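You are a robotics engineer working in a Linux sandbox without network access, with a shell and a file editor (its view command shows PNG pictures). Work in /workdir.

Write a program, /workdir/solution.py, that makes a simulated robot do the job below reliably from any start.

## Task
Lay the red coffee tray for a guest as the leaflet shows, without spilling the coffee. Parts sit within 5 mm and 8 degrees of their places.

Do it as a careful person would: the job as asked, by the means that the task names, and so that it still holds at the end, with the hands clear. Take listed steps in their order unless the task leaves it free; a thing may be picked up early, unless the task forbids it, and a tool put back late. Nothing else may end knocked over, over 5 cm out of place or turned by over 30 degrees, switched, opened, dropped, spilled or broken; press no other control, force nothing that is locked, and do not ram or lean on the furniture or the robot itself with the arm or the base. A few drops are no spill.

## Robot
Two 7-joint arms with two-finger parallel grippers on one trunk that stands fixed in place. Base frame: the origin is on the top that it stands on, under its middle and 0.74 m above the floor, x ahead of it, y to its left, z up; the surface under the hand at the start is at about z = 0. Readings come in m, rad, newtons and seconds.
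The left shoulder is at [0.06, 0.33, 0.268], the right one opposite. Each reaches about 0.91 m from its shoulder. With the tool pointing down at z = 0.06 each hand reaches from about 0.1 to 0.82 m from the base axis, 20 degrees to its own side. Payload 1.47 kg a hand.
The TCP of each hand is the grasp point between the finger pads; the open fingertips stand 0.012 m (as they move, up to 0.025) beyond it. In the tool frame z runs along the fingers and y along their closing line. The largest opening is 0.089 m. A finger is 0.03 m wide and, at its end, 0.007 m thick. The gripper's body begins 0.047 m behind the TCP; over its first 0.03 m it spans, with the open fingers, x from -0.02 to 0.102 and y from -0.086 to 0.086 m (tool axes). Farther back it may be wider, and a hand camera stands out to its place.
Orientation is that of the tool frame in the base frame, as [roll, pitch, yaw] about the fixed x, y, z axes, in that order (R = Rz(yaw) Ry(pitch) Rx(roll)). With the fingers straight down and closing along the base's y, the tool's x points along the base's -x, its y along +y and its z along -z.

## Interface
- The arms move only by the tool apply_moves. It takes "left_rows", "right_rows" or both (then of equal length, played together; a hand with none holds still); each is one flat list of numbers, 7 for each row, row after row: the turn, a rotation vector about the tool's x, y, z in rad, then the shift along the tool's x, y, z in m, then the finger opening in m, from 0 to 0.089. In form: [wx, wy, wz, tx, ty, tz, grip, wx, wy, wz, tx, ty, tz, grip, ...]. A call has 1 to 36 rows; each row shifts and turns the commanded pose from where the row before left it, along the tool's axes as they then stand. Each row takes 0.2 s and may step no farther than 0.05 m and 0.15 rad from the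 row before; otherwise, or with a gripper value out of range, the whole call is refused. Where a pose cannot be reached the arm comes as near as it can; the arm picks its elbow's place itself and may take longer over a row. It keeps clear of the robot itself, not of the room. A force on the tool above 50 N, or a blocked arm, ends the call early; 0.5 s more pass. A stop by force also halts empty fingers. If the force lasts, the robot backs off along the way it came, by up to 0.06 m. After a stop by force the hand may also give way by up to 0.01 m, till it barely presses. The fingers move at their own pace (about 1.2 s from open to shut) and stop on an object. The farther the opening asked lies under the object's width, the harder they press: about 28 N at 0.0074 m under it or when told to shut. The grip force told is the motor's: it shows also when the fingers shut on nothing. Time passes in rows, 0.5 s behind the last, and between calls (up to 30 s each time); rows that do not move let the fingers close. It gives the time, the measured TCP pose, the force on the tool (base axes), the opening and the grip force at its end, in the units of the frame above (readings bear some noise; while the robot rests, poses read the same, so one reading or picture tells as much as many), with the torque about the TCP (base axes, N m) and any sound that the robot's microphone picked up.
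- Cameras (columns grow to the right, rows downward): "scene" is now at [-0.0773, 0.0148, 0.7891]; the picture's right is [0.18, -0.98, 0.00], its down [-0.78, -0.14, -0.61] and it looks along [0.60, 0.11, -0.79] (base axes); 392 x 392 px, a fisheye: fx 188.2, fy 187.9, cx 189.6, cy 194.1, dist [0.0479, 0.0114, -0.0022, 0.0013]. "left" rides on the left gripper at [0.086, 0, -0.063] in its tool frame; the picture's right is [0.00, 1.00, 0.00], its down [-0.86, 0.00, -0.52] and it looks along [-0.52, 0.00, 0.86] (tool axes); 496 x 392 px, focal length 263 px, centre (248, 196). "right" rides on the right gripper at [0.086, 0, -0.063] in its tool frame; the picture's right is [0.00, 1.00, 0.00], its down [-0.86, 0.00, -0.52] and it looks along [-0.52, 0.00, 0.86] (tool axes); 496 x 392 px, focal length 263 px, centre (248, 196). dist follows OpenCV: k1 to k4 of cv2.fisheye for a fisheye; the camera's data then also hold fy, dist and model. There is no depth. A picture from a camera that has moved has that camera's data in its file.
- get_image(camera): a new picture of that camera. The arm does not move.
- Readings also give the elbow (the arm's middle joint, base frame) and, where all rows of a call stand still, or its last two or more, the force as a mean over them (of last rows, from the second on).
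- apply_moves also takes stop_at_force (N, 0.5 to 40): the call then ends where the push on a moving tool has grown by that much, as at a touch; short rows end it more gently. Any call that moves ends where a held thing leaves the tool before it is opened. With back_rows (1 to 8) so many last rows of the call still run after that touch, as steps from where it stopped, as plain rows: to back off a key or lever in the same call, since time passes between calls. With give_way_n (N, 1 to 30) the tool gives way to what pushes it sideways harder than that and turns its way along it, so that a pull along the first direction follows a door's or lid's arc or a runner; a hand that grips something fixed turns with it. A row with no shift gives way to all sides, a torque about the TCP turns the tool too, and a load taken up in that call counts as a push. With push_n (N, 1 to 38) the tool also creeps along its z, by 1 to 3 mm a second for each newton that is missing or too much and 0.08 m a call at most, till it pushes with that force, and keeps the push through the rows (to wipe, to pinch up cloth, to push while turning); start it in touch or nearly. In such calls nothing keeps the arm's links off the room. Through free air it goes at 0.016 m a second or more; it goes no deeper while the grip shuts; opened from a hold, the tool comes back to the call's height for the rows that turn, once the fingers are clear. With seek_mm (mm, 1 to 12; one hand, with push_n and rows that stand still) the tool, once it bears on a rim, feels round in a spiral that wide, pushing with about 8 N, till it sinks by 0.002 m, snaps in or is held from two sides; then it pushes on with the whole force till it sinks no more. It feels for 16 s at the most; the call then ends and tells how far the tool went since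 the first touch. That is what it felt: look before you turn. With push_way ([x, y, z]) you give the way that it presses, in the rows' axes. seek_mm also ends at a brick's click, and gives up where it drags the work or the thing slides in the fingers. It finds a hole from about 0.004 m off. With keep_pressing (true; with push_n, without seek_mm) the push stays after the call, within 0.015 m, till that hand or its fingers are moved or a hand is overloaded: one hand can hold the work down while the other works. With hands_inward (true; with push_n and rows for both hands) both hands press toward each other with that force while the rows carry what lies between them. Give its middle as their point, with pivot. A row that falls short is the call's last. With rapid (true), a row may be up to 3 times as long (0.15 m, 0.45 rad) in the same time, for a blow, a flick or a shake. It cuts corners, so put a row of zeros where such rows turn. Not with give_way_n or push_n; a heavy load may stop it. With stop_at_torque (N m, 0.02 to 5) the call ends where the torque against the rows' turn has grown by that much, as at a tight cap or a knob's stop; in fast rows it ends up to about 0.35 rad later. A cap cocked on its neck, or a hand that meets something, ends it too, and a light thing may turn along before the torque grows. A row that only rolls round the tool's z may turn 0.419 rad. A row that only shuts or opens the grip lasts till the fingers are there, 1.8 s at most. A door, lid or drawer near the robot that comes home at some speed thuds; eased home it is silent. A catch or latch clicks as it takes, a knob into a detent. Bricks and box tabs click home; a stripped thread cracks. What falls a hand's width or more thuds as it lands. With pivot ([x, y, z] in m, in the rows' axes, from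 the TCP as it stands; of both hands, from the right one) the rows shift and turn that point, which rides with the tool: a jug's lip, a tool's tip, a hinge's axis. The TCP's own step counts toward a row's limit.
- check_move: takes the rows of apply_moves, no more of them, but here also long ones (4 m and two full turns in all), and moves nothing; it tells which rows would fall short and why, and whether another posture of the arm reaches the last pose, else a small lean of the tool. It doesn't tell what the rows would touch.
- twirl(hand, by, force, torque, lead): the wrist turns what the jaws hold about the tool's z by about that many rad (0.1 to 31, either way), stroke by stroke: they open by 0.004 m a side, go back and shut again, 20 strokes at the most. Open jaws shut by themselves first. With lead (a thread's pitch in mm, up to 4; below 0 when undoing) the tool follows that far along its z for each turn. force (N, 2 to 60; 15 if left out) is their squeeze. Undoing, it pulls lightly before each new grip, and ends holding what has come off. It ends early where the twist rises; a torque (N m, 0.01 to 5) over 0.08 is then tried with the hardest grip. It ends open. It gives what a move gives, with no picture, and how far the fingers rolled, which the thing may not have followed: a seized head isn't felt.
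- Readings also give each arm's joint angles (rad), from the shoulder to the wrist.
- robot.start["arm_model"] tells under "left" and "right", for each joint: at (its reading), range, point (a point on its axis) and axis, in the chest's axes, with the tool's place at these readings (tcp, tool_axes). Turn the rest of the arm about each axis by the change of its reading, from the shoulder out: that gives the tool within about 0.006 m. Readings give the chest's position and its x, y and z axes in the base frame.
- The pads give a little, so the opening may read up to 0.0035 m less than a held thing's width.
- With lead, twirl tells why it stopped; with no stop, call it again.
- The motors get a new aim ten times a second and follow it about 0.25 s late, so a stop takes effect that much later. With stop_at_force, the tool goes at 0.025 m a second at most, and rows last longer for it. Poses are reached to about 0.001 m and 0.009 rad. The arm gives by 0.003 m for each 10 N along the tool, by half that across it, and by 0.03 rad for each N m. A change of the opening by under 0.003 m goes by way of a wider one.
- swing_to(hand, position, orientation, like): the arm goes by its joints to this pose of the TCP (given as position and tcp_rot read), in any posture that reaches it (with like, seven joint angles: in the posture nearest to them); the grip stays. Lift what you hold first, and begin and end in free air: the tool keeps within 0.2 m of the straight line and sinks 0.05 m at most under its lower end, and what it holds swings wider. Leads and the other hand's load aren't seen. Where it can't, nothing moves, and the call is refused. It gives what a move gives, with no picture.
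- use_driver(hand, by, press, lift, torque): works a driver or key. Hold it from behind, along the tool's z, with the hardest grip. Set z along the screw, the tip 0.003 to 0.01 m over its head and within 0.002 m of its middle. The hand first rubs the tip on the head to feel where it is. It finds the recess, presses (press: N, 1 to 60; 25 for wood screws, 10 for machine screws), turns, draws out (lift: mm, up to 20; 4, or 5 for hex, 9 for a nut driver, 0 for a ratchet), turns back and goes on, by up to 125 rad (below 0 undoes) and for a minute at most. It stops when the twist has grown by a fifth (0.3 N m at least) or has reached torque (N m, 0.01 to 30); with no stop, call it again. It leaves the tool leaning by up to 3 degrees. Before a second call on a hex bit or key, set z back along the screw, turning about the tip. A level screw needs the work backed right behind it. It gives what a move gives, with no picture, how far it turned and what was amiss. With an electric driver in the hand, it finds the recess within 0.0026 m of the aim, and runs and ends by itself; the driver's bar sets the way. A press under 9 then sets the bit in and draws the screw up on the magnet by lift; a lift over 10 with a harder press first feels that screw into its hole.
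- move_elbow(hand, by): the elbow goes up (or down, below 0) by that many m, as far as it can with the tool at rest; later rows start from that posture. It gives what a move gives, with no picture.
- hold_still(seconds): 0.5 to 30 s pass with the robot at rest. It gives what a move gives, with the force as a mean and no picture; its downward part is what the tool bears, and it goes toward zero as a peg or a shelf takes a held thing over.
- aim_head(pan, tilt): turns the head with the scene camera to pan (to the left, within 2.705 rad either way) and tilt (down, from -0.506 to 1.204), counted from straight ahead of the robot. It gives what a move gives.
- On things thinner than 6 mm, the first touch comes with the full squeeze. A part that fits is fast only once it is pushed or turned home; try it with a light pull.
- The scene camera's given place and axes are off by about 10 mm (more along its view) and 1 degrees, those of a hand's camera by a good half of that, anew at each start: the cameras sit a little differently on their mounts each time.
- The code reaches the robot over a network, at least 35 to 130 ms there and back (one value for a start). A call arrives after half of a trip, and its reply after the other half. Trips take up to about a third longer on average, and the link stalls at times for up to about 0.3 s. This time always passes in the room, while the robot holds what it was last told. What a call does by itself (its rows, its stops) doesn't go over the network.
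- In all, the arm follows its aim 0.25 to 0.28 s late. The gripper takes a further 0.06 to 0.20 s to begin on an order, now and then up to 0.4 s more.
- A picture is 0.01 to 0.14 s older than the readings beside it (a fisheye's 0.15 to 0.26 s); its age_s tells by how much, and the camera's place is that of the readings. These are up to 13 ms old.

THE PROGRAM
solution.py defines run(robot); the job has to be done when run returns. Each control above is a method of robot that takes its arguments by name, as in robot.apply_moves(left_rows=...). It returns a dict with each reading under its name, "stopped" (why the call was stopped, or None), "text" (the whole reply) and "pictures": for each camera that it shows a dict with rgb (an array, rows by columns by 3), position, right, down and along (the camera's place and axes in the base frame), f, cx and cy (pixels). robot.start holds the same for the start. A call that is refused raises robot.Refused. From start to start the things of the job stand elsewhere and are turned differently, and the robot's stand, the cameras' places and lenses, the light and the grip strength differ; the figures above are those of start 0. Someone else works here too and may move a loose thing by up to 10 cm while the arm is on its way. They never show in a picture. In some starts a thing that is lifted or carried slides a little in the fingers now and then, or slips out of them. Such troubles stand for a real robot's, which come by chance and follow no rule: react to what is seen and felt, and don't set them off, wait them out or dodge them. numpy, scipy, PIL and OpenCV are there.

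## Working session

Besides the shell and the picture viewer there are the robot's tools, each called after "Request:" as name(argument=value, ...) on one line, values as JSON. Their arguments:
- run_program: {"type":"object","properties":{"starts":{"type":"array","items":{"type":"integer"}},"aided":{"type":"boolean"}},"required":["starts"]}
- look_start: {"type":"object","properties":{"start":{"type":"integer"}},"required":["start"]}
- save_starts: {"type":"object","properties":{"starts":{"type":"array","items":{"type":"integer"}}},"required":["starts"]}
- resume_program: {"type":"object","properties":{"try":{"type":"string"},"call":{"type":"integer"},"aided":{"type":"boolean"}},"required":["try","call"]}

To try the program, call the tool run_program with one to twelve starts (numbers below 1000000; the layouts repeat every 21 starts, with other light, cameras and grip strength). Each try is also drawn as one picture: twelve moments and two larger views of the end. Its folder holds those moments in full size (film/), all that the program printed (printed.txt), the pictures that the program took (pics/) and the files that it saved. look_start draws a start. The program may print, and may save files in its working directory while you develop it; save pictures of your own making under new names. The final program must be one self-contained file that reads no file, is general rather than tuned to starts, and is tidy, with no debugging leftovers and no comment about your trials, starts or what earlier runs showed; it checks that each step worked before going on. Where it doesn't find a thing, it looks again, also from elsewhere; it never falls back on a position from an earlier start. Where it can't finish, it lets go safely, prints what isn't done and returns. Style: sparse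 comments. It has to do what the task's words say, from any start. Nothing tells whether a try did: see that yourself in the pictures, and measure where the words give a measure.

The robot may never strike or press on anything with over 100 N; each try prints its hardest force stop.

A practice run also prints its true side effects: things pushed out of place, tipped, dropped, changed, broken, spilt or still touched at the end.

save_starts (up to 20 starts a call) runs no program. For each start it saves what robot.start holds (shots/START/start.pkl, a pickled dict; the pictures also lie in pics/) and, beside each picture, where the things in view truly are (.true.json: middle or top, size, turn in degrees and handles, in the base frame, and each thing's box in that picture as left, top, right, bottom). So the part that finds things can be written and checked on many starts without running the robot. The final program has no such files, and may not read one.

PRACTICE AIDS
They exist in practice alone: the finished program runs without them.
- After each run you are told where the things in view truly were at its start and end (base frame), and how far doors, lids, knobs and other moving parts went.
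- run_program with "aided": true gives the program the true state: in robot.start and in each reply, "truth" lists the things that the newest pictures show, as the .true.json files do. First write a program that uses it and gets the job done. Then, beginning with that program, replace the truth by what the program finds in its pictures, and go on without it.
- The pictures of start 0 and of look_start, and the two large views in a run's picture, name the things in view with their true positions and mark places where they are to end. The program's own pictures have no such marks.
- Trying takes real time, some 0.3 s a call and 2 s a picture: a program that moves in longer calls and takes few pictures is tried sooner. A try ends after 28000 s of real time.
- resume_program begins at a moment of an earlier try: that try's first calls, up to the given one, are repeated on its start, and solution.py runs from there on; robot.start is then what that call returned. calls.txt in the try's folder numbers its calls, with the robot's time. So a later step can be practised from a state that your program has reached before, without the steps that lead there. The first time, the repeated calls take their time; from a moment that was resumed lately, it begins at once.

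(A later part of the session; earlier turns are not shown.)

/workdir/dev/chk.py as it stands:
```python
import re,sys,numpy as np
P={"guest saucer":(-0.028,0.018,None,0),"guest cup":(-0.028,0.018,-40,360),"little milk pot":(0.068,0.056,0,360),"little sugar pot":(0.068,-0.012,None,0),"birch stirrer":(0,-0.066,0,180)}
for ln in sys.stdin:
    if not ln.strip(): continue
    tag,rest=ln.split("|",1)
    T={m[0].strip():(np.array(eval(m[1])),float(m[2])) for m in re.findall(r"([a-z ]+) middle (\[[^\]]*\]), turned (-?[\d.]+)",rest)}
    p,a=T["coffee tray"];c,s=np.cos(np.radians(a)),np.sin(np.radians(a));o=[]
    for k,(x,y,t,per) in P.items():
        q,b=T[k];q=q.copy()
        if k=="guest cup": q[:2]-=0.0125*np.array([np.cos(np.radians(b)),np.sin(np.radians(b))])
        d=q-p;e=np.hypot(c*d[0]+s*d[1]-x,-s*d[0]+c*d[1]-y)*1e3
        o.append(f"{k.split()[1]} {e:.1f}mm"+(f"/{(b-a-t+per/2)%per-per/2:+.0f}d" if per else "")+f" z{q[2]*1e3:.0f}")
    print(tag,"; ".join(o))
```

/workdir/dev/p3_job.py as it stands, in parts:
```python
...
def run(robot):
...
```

View /workdir/runs/035_start391/film.png

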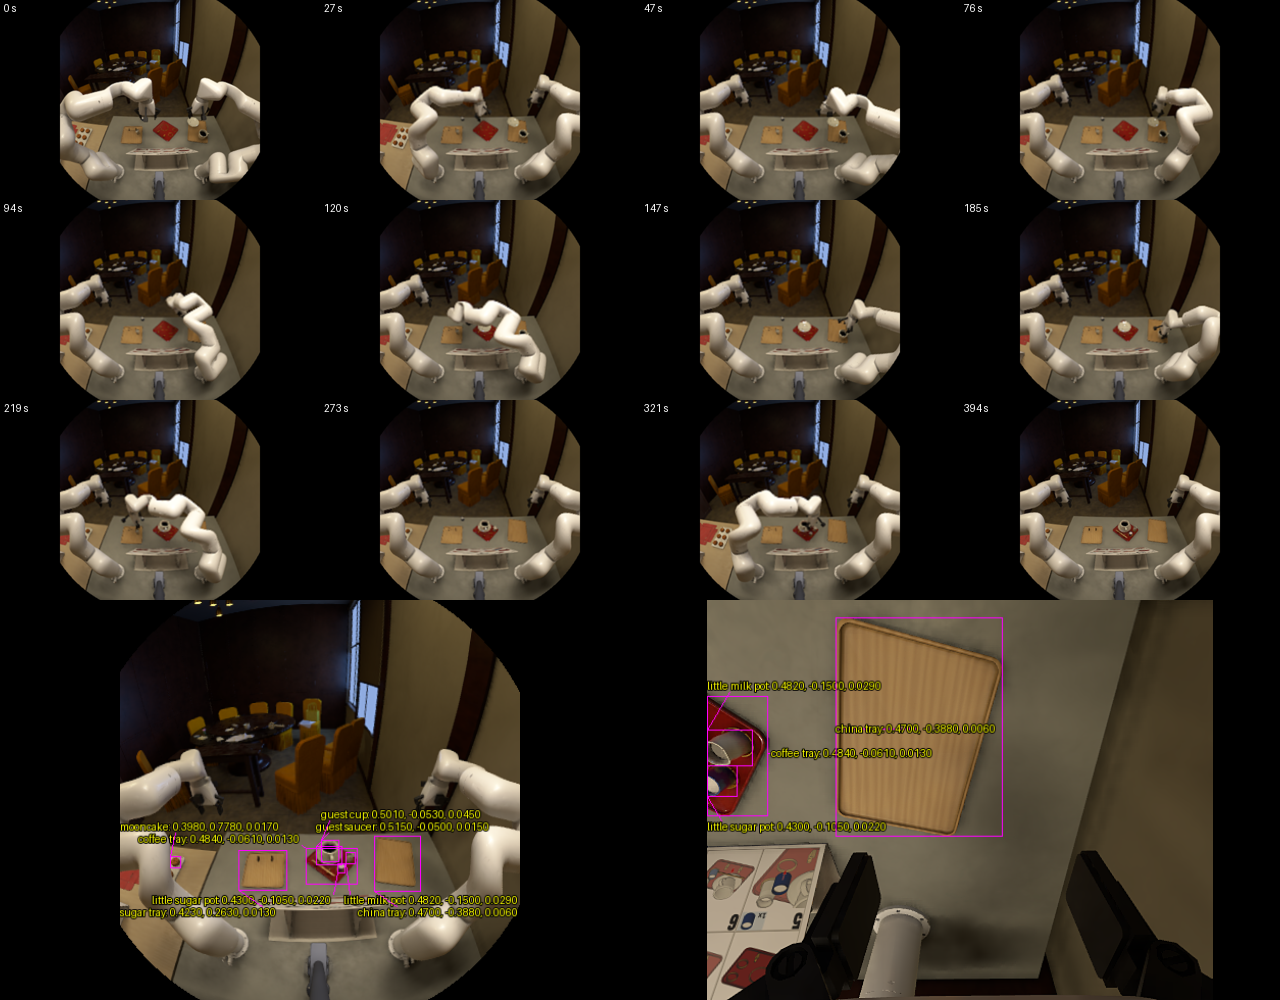

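View /workdir/runs/033_start193/film.png

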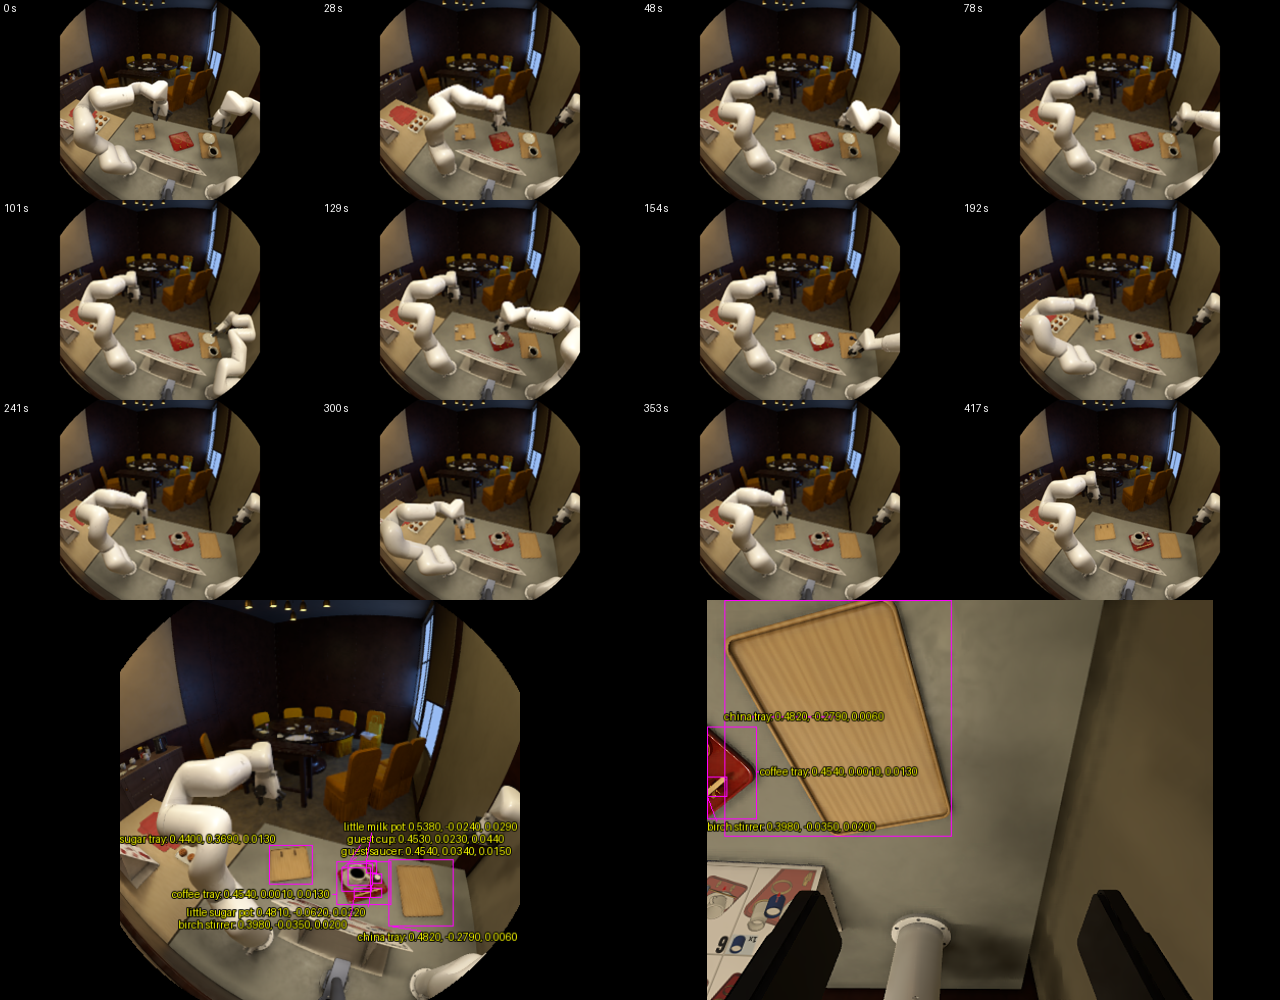

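```bash
cd /workdir; cat runs/033_start193/pics/$(ls runs/033_start193/pics | grep json | sed -n 30p) | head -c 600; echo; ls runs/033_start193/pics | grep png | tr '\n' ' '; echo; cat dev/show.sh; grep -n get_image runs/033_start193/calls.txt | awk '{printf "%s ", $2}'
```

```text
{"position": [0.443, -0.051, 0.1598], "right": [-0.9932, 0.1171, -0.0026], "down": [0.0991, 0.8513, 0.5153], "along": [0.0625, 0.5115, -0.857], "f": 262.6, "cx": 248.0, "cy": 196.0, "age_s": 0.132}
000_left.png 000_right.png 000_scene.png 007_right.png 012_left.png 015_left.png 019_left.png 022_left.png 026_left.png 030_left.png 033_left.png 038_right.png 042_right.png 046_right.png 049_right.png 054_right.png 057_right.png 061_right.png 064_right.png 068_right.png 076_right.png 086_right.png 100_right.png 104_right.png 107_right.png 111_right.png 114_right.png 117_right.png 123_right.png 131_right.png 143_right.png 147_right.png 150_right.png 154_left.png 158_left.png 161_left.png 169_left.png 182_left.png 186_left.png 189_left.png 192_left.png 195_left.png 199_left.png 208_left.png 215_left.png 227_left.png 230_left.png 234_left.png 237_left.png 240_left.png 243_left.png 253_left.png 261_left.png 272_left.png 275_left.png 278_left.png 281_left.png 285_left.png 288_left.png 295_left.png 302_left.png 313_left.png 316_left.png 319_left.png 322_left.png 325_left.png 329_left.png 
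#!/bin/bash
# show.sh run from to : compact log between two times
grep -v picture /workdir/runs/$1/log.txt | sed -e 's/  */ /g' -e 's/play<//' -e 's/follow<//' | awk -v a=$2 -v b=$3 '{if ($1+0>0) t=$1+0; if (t>=a && t<=b) print}' | cut -c1-${4:-210}
8.7 13.7 17.1 22.6 25.4 29.6 35.1 38.7 45.6 49.1 53.4 58.3 63.9 67.4 79.1 82.5 85.8 96.0 110.1 127.3 130.7 134.1 137.4 140.8 144.3 149.6 163.2 178.3 181.7 185.1 190.2 193.5 196.9 206.1 224.2 227.6 231.0 234.0 237.4 240.8 249.8 262.7 279.2 282.5 285.9 289.5 292.8 296.2 306.4 323.7 339.6 343.0 346.3 349.6 353.0 356.4 368.9 383.9 398.2 401.6 405.0 407.5 410.9 414.2 
```

Request:
run_program(starts=[479,501,523,545,546,571], aided=false)

```text
start 479: the program ran to its end; ended at 382 s after 253 calls; force stops 0; side effects: none; picture: runs/036_start479/film.png
truly, at the start (base frame, m): coffee tray middle [0.492, 0.046, 0.013], turned -138.0 degrees; guest saucer middle [0.536, -0.276, 0.015], turned 89.0 degrees; guest cup middle [0.385, -0.188, 0.039], turned 164.0 degrees; little milk pot middle [0.618, 0.356, 0.024], turned -118.0 degrees; little sugar pot middle [0.301, 0.297, 0.017], turned 162.0 degrees; birch stirrer middle [0.519, 0.339, 0.02], turned 92.0 degrees; sugar tray middle [0.464, 0.337, 0.013], turned 92.0 degrees; coffee service leaflet middle [0.177, -0.004, 0.133], turned 94.0 degrees; china tray middle [0.469, -0.249, 0.006], turned 90.0 degrees
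truly, at the end (base frame, m): coffee tray middle [0.492, 0.045, 0.013], turned -138.0 degrees; guest saucer middle [0.525, 0.052, 0.015], turned 141.0 degrees; guest cup middle [0.513, 0.051, 0.044], turned -178.0 degrees; little milk pot middle [0.479, -0.041, 0.029], turned -138.0 degrees; little sugar pot middle [0.433, 0.009, 0.022], turned -178.0 degrees; birch stirrer middle [0.447, 0.094, 0.02], turned 43.0 degrees; sugar tray middle [0.464, 0.337, 0.013], turned 92.0 degrees; china tray middle [0.469, -0.249, 0.006], turned 90.0 degrees
The tray is laid.

start 501: the program ran to its end; ended at 387 s after 281 calls; force stops 0; side effects: none; picture: runs/036_start501/film.png
truly, at the start (base frame, m): coffee tray middle [0.45, -0.013, 0.013], turned 166.0 degrees; guest saucer middle [0.583, -0.273, 0.016], turned -71.0 degrees; guest cup middle [0.373, -0.266, 0.039], turned 146.0 degrees; little milk pot middle [0.468, 0.463, 0.024], turned -123.0 degrees; little sugar pot middle [0.605, 0.179, 0.017], turned 2.0 degrees; birch stirrer middle [0.489, 0.237, 0.02], turned 69.0 degrees; china tray middle [0.491, -0.255, 0.006], turned 85.0 degrees; sugar tray middle [0.438, 0.257, 0.013], turned 69.0 degrees; coffee service leaflet middle [0.185, -0.04, 0.133], turned 89.0 degrees
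truly, at the end (base frame, m): coffee tray middle [0.451, -0.013, 0.013], turned 166.0 degrees; guest saucer middle [0.473, -0.037, 0.015], turned -56.0 degrees; guest cup middle [0.466, -0.028, 0.044], turned 126.0 degrees; little milk pot middle [0.371, -0.051, 0.029], turned 166.0 degrees; little sugar pot middle [0.387, 0.014, 0.022], turned -32.0 degrees; birch stirrer middle [0.467, 0.051, 0.02], turned -14.0 degrees; china tray middle [0.491, -0.255, 0.006], turned 85.0 degrees; sugar tray middle [0.438, 0.257, 0.013], turned 69.0 degrees
The tray is laid.

start 523: the program ran to its end; ended at 413 s after 275 calls; force stops 0; side effects: none; picture: runs/036_start523/film.png
truly, at the start (base frame, m): coffee tray middle [0.43, 0.002, 0.013], turned -93.0 degrees; guest saucer middle [0.529, -0.345, 0.015], turned -159.0 degrees; guest cup middle [0.372, -0.239, 0.039], turned 116.0 degrees; little milk pot middle [0.31, 0.205, 0.024], turned -117.0 degrees; little sugar pot middle [0.549, 0.379, 0.017], turned 110.0 degrees; birch stirrer middle [0.533, 0.254, 0.02], turned 77.0 degrees; sugar tray middle [0.479, 0.266, 0.013], turned 77.0 degrees; coffee service leaflet middle [0.167, -0.055, 0.133], turned 93.0 degrees; china tray middle [0.443, -0.296, 0.006], turned 87.0 degrees
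truly, at the end (base frame, m): coffee tray middle [0.43, 0.002, 0.013], turned -93.0 degrees; guest saucer middle [0.45, 0.029, 0.015], turned -103.0 degrees; guest cup middle [0.443, 0.017, 0.044], turned -132.0 degrees; little milk pot middle [0.481, -0.071, 0.029], turned -95.0 degrees; little sugar pot middle [0.413, -0.065, 0.022], turned -66.0 degrees; birch stirrer middle [0.364, 0.005, 0.02], turned -93.0 degrees; china tray middle [0.443, -0.296, 0.006], turned 87.0 degrees; sugar tray middle [0.479, 0.266, 0.013], turned 77.0 degrees; mooncake middle [0.398, 0.778, 0.017], turned -90.0 degrees
The tray is laid.

start 545: the program ran to its end; ended at 373 s after 263 calls; force stops 0; side effects: none; picture: runs/036_start545/film.png
truly, at the start (base frame, m): coffee tray middle [0.502, -0.032, 0.013], turned 123.0 degrees; guest saucer middle [0.541, -0.324, 0.015], turned 177.0 degrees; guest cup middle [0.394, -0.362, 0.04], turned 24.0 degrees; little milk pot middle [0.57, 0.233, 0.024], turned -83.0 degrees; little sugar pot middle [0.582, 0.149, 0.017], turned -13.0 degrees; birch stirrer middle [0.484, 0.315, 0.02], turned 86.0 degrees; coffee service leaflet middle [0.19, 0.009, 0.133], turned 92.0 degrees; china tray middle [0.483, -0.312, 0.006], turned 96.0 degrees; sugar tray middle [0.429, 0.318, 0.013], turned 86.0 degrees
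truly, at the end (base frame, m): coffee tray middle [0.502, -0.032, 0.013], turned 123.0 degrees; guest saucer middle [0.502, -0.065, 0.015], turned -152.0 degrees; guest cup middle [0.504, -0.054, 0.044], turned 82.0 degrees; little milk pot middle [0.419, -0.005, 0.029], turned 126.0 degrees; little sugar pot middle [0.474, 0.032, 0.022], turned -50.0 degrees; birch stirrer middle [0.558, 0.004, 0.02], turned 123.0 degrees; china tray middle [0.483, -0.312, 0.006], turned 96.0 degrees; sugar tray middle [0.429, 0.318, 0.013], turned 86.0 degrees
The tray is laid.

start 546: the program ran to its end; ended at 356 s after 252 calls; force stops 0; side effects: none; picture: runs/036_start546/film.png
truly, at the start (base frame, m): coffee tray middle [0.461, 0.087, 0.013], turned 91.0 degrees; guest saucer middle [0.528, -0.272, 0.015], turned 80.0 degrees; guest cup middle [0.374, -0.306, 0.04], turned 16.0 degrees; little milk pot middle [0.346, 0.286, 0.029], turned 0.0 degrees; little sugar pot middle [0.559, 0.262, 0.017], turned -3.0 degrees; birch stirrer middle [0.464, 0.351, 0.02], turned 89.0 degrees; china tray middle [0.467, -0.261, 0.006], turned 80.0 degrees; sugar tray middle [0.409, 0.352, 0.013], turned 89.0 degrees; coffee service leaflet middle [0.19, 0.011, 0.133], turned 93.0 degrees
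truly, at the end (base frame, m): coffee tray middle [0.461, 0.087, 0.013], turned 91.0 degrees; guest saucer middle [0.444, 0.059, 0.015], turned 131.0 degrees; guest cup middle [0.452, 0.068, 0.044], turned 51.0 degrees; little milk pot middle [0.404, 0.154, 0.029], turned 91.0 degrees; little sugar pot middle [0.471, 0.156, 0.022], turned -32.0 degrees; birch stirrer middle [0.527, 0.089, 0.02], turned 91.0 degrees; sugar tray middle [0.409, 0.352, 0.013], turned 89.0 degrees; china tray middle [0.467, -0.262, 0.006], turned 80.0 degrees
The tray is laid.

start 571: the program ran to its end; ended at 402 s after 261 calls; force stops 0; side effects: none; picture: runs/036_start571/film.png
truly, at the start (base frame, m): coffee tray middle [0.454, 0.001, 0.013], turned -57.0 degrees; guest saucer middle [0.542, -0.267, 0.015], turned 101.0 degrees; guest cup middle [0.392, -0.286, 0.039], turned 34.0 degrees; little milk pot middle [0.413, 0.441, 0.029], turned -41.0 degrees; little sugar pot middle [0.365, 0.342, 0.022], turned -99.0 degrees; birch stirrer middle [0.488, 0.396, 0.02], turned 120.0 degrees; sugar tray middle [0.44, 0.369, 0.013], turned 120.0 degrees; china tray middle [0.482, -0.279, 0.006], turned 101.0 degrees; coffee service leaflet middle [0.173, 0.043, 0.133], turned 86.0 degrees
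truly, at the end (base frame, m): coffee tray middle [0.454, 0.001, 0.013], turned -57.0 degrees; guest saucer middle [0.455, 0.034, 0.015], turned 144.0 degrees; guest cup middle [0.453, 0.022, 0.044], turned -97.0 degrees; little milk pot middle [0.539, -0.024, 0.029], turned -58.0 degrees; little sugar pot middle [0.483, -0.062, 0.022], turned -96.0 degrees; birch stirrer middle [0.399, -0.035, 0.02], turned -57.0 degrees; sugar tray middle [0.44, 0.369, 0.013], turned 120.0 degrees; china tray middle [0.482, -0.279, 0.006], turned 101.0 degrees
The tray is laid.
```

```bash
cd /workdir; cmp solution.py runs/036_start571/solution.py && echo same; python3 dev/chk.py <<'EOF'
479|coffee tray middle [0.492, 0.045, 0.013], turned -138.0 degrees; guest saucer middle [0.525, 0.052, 0.015], turned 141.0 degrees; guest cup middle [0.513, 0.051, 0.044], turned -178.0 degrees; little milk pot middle [0.479, -0.041, 0.029], turned -138.0 degrees; little sugar pot middle [0.433, 0.009, 0.022], turned -178.0 degrees; birch stirrer middle [0.447, 0.094, 0.02], turned 43.0 degrees
501|coffee tray middle [0.451, -0.013, 0.013], turned 166.0 degrees; guest saucer middle [0.473, -0.037, 0.015], turned -56.0 degrees; guest cup middle [0.466, -0.028, 0.044], turned 126.0 degrees; little milk pot middle [0.371, -0.051, 0.029], turned 166.0 degrees; little sugar pot middle [0.387, 0.014, 0.022], turned -32.0 degrees; birch stirrer middle [0.467, 0.051, 0.02], turned -14.0 degrees
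523|coffee tray middle [0.43, 0.002, 0.013], turned -93.0 degrees; guest saucer middle [0.45, 0.029, 0.015], turned -103.0 degrees; guest cup middle [0.443, 0.017, 0.044], turned -132.0 degrees; little milk pot middle [0.481, -0.071, 0.029], turned -95.0 degrees; little sugar pot middle [0.413, -0.065, 0.022], turned -66.0 degrees; birch stirrer middle [0.364, 0.005, 0.02], turned -93.0 degrees
545|coffee tray middle [0.502, -0.032, 0.013], turned 123.0 degrees; guest saucer middle [0.502, -0.065, 0.015], turned -152.0 degrees; guest cup middle [0.504, -0.054, 0.044], turned 82.0 degrees; little milk pot middle [0.419, -0.005, 0.029], turned 126.0 degrees; little sugar pot middle [0.474, 0.032, 0.022], turned -50.0 degrees; birch stirrer middle [0.558, 0.004, 0.02], turned 123.0 degrees
546|coffee tray middle [0.461, 0.087, 0.013], turned 91.0 degrees; guest saucer middle [0.444, 0.059, 0.015], turned 131.0 degrees; guest cup middle [0.452, 0.068, 0.044], turned 51.0 degrees; little milk pot middle [0.404, 0.154, 0.029], turned 91.0 degrees; little sugar pot middle [0.471, 0.156, 0.022], turned -32.0 degrees; birch stirrer middle [0.527, 0.089, 0.02], turned 91.0 degrees
571|coffee tray middle [0.454, 0.001, 0.013], turned -57.0 degrees; guest saucer middle [0.455, 0.034, 0.015], turned 144.0 degrees; guest cup middle [0.453, 0.022, 0.044], turned -97.0 degrees; little milk pot middle [0.539, -0.024, 0.029], turned -58.0 degrees; little sugar pot middle [0.483, -0.062, 0.022], turned -96.0 degrees; birch stirrer middle [0.399, -0.035, 0.02], turned -57.0 degrees
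EOF
for d in runs/03[3-6]_*; do echo "$d: $(tr '\n' '|' < $d/printed.txt | cut -c1-110)"; done
python3 - <<'EOF'
from PIL import Image, ImageDraw
d='/workdir/runs/033_start193/pics/'
n=['161_left','169_left','182_left','186_left','189_left','192_left','199_left','208_left','329_left']
W=Image.new('RGB',(3*420,3*332))
for i,k in enumerate(n):
    im=Image.open(d+k+'.png').convert('RGB').resize((420,332));ImageDraw.Draw(im).text((4,4),k,fill=(255,255,0));W.paste(im,(i%3*420,i//3*332))
W.save('/workdir/dev/slip193.png')
EOF
```

```text
same
479 saucer 1.6mm z15; cup 1.3mm/+0d z44; milk 1.1mm/+0d z29; sugar 0.7mm z22; stirrer 0.8mm/+1d z20
501 saucer 0.8mm z15; cup 1.0mm/+0d z44; milk 0.5mm/+0d z29; sugar 1.4mm z22; stirrer 0.1mm/+0d z20
523 saucer 0.6mm z15; cup 3.3mm/+1d z44; milk 2.6mm/-2d z29; sugar 1.5mm z22; stirrer 0.5mm/+0d z20
545 saucer 0.3mm z15; cup 1.1mm/-1d z44; milk 1.1mm/+3d z29; sugar 1.1mm z22; stirrer 0.6mm/+0d z20
546 saucer 0.6mm z15; cup 0.8mm/+0d z44; milk 0.2mm/+0d z29; sugar 1.1mm z22; stirrer 0.8mm/+0d z20
571 saucer 1.2mm z15; cup 0.7mm/+0d z44; milk 1.8mm/-1d z29; sugar 2.1mm z22; stirrer 0.4mm/+0d z20
runs/033_start105: The tray is laid.|
runs/033_start127: The tray is laid.|
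runs/033_start149: Another try at the milk: the milk seems to have moved|The tray is laid.|
runs/033_start171: The tray is laid.|
runs/033_start193: Another try at the milk: stopped in row 13 (left hand): the held thing left the tool; the commanded pose is no
runs/033_start20: The tray is laid.|
runs/034_start215: The tray is laid.|
runs/034_start237: The tray is laid.|
runs/034_start259: The tray is laid.|
runs/034_start281: The tray is laid.|
runs/034_start303: The tray is laid.|
runs/034_start325: The tray is laid.|
runs/035_start347: The tray is laid.|
runs/035_start369: The tray is laid.|
runs/035_start391: Another try at the cup: stopped in row 2 (right hand): the held thing left the tool; the commanded pose is now
runs/035_start413: Another try at the milk: the milk seems to have moved|The tray is laid.|
runs/035_start435: The tray is laid.|
runs/035_start457: Another try at the saucer: stopped in row 3 (right hand): the held thing left the tool; the commanded pose is 
runs/036_start479: The tray is laid.|
runs/036_start501: The tray is laid.|
runs/036_start523: The tray is laid.|
runs/036_start545: The tray is laid.|
runs/036_start546: The tray is laid.|
runs/036_start571: The tray is laid.|
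```

View /workdir/dev/slip193.png

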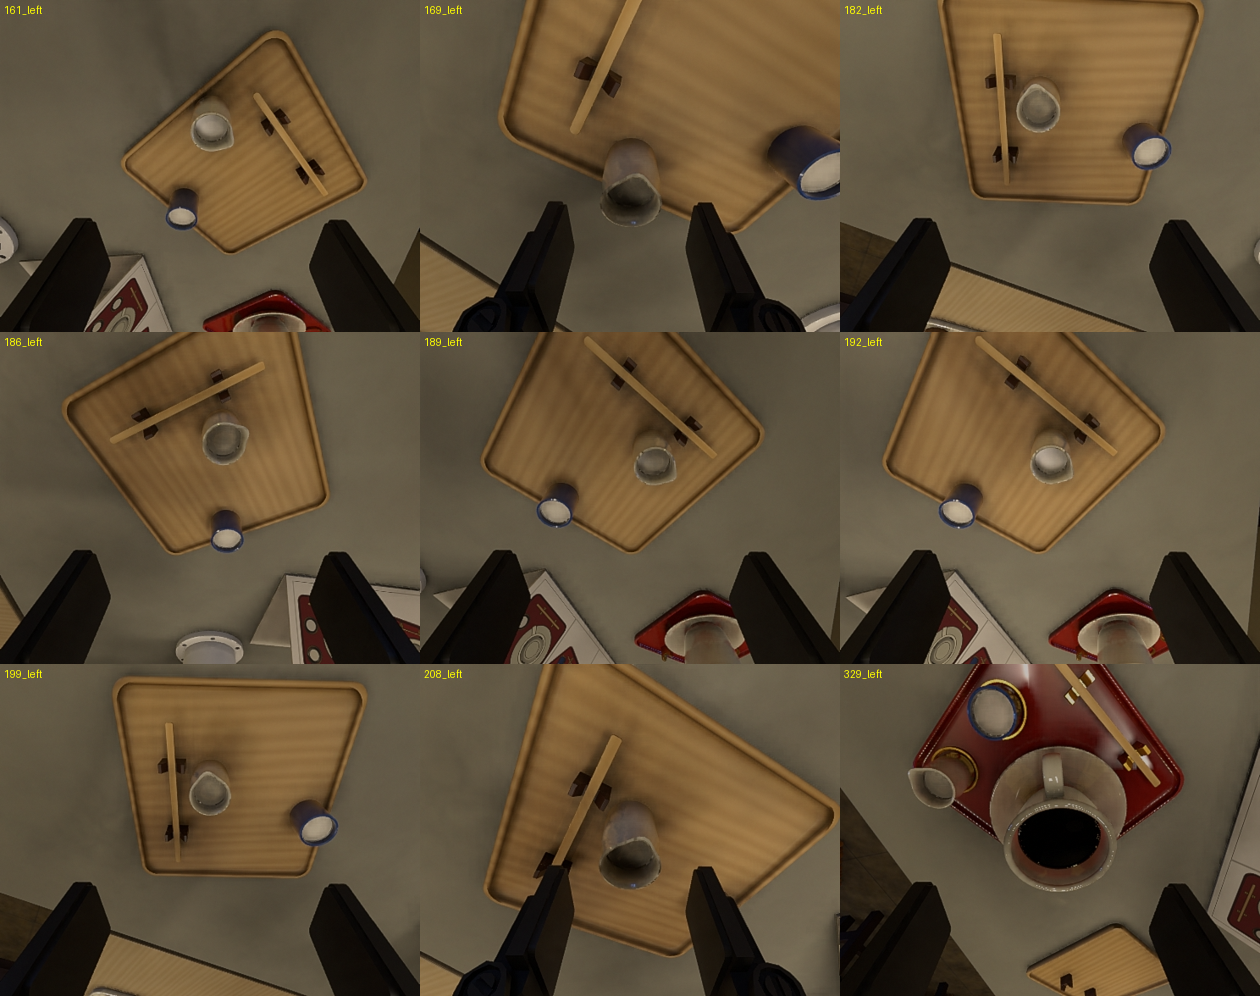

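```bash
cd /workdir; python3 - <<'EOF'
from PIL import Image, ImageDraw
import glob,os
def sheet(run,lo,hi,out,cols=6):
    fs=sorted(glob.glob(f'runs/{run}/pics/*.png'))[lo:hi]
    W=Image.new('RGB',(cols*250,((len(fs)+cols-1)//cols)*198))
    for i,f in enumerate(fs):
        im=Image.open(f).convert('RGB').resize((250,198));ImageDraw.Draw(im).text((3,3),run[4:]+' '+os.path.basename(f)[:-4],fill=(255,255,0));W.paste(im,(i%cols*250,i//cols*198))
    return W
def stack(ims,out):
    W=Image.new('RGB',(ims[0].width,sum(i.height for i in ims)));y=0
    for i in ims: W.paste(i,(0,y));y+=i.height
    W.save(out)
stack([sheet('035_start391',23,41,None),sheet('035_start457',15,33,None)],'dev/slipA.png')
stack([sheet('033_start149',30,48,None),sheet('035_start413',28,46,None)],'dev/slipB.png')
EOF
```

```text
(no output)
```

View /workdir/dev/slipA.png

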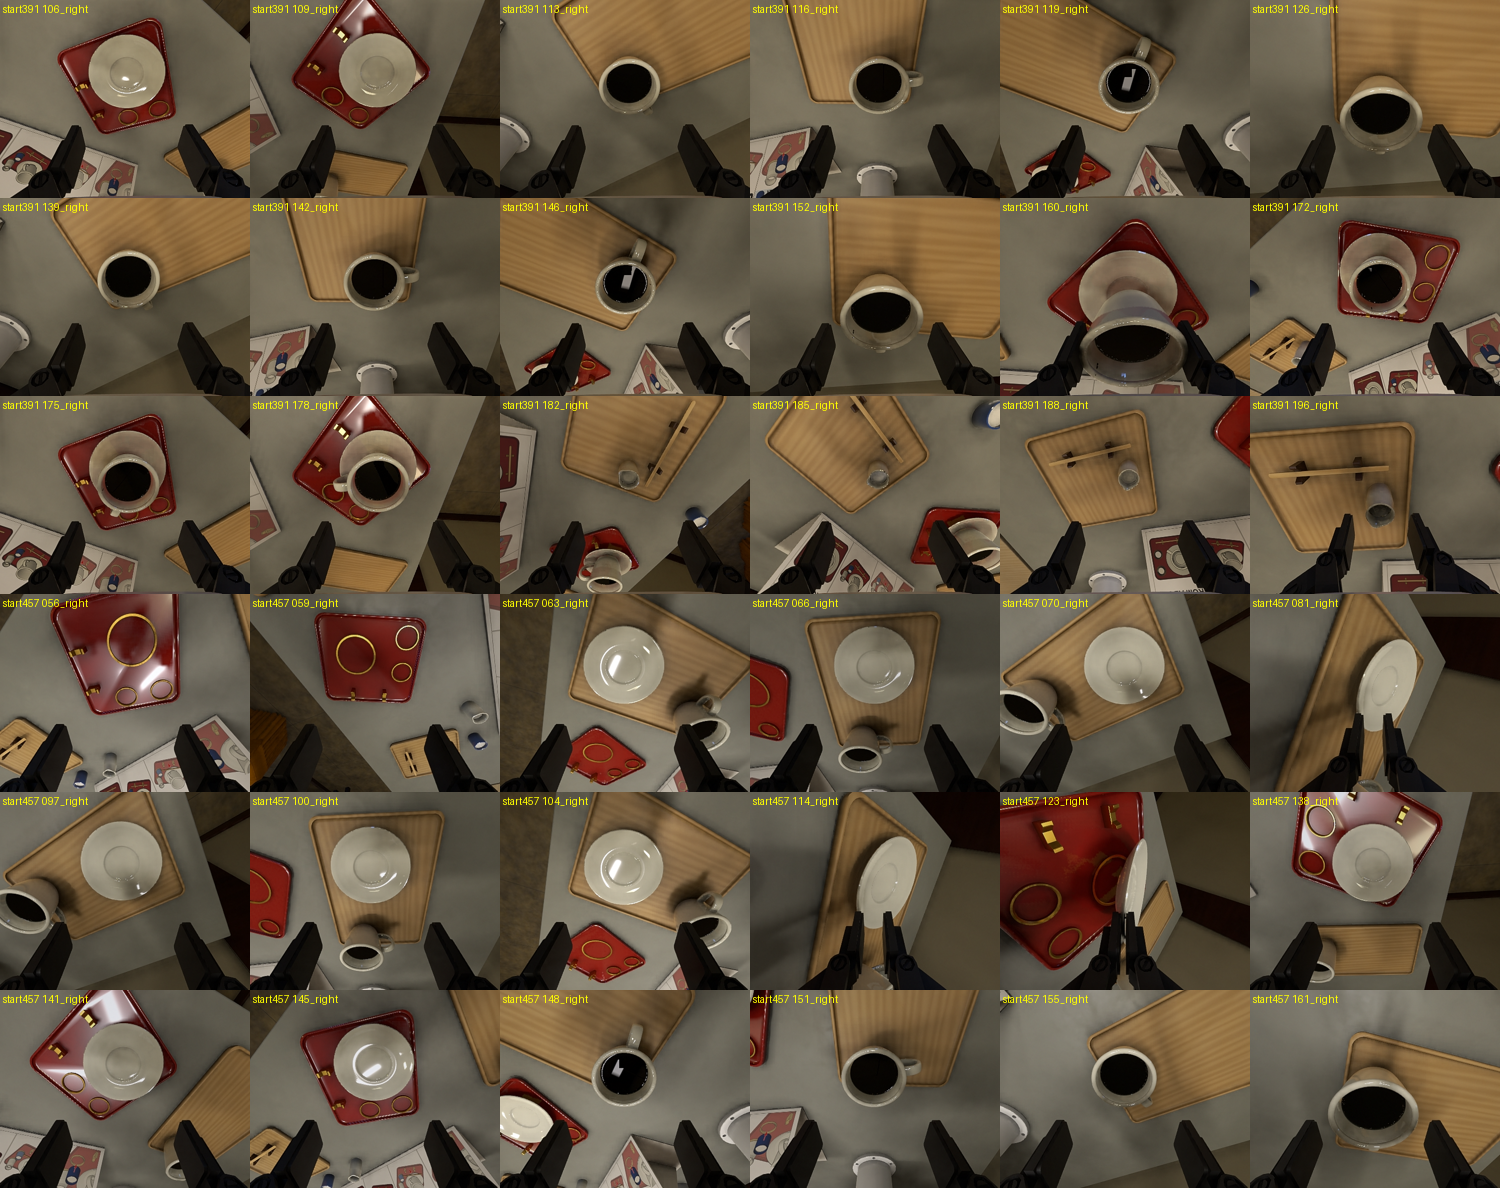

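View /workdir/dev/slipB.png

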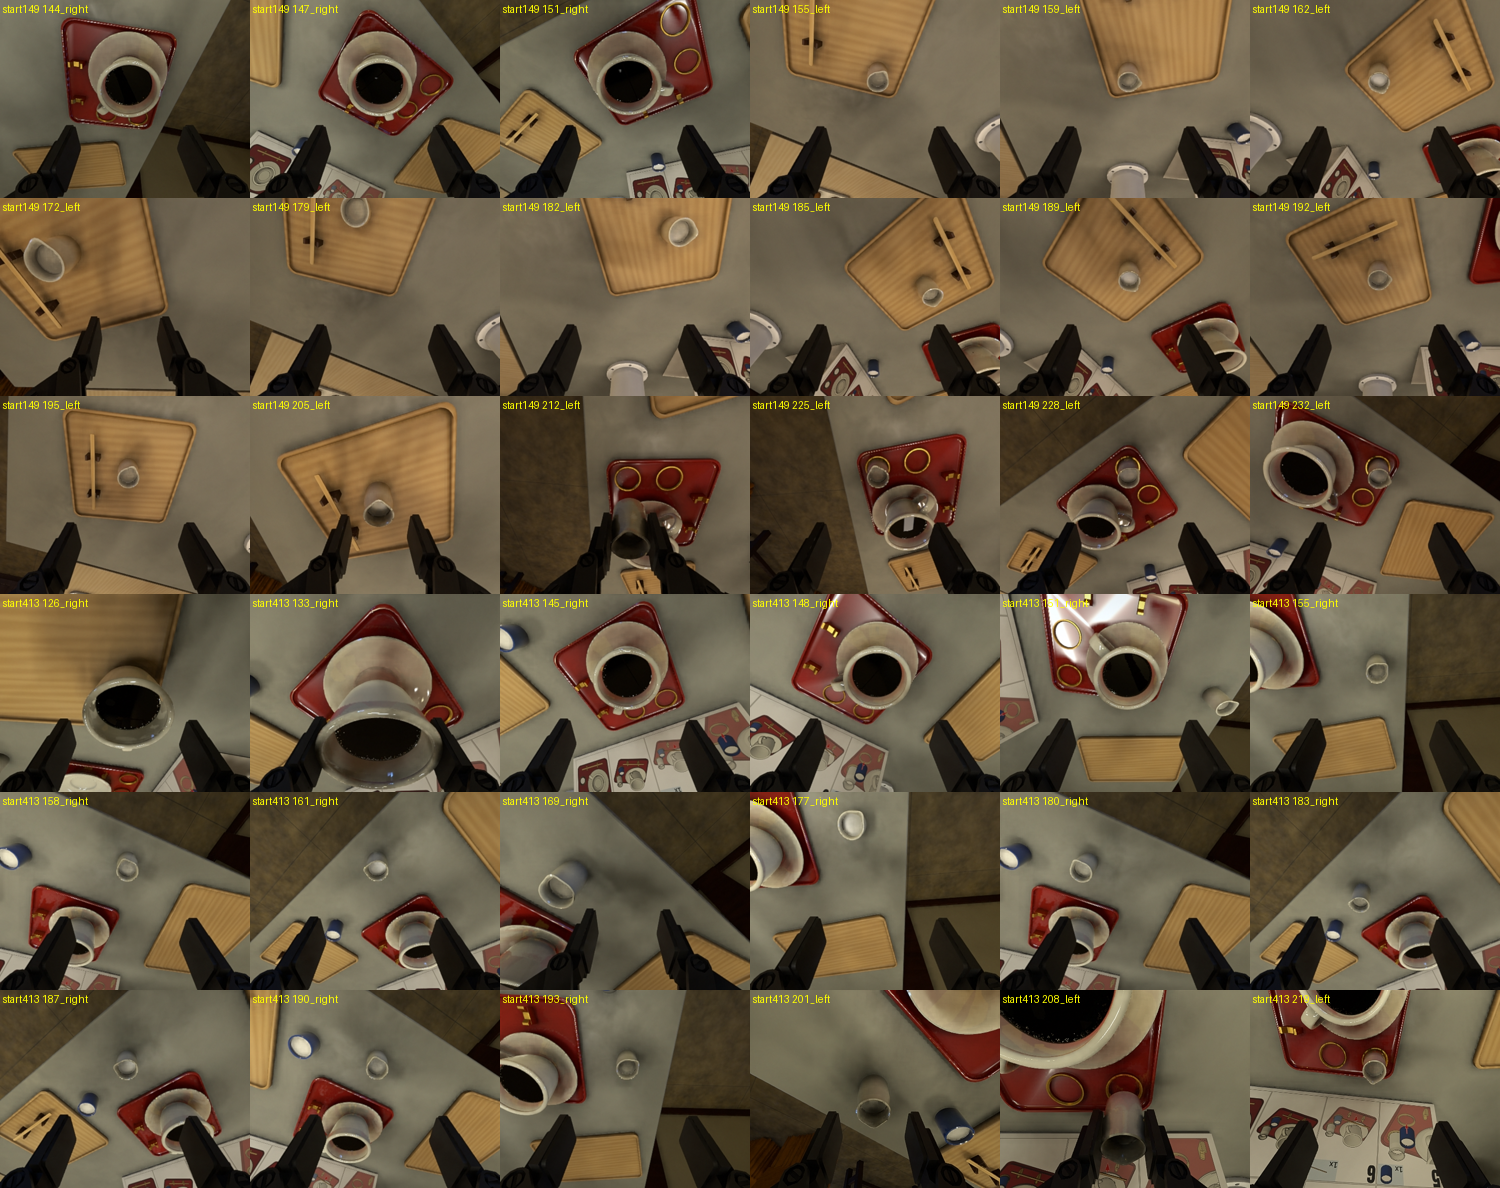

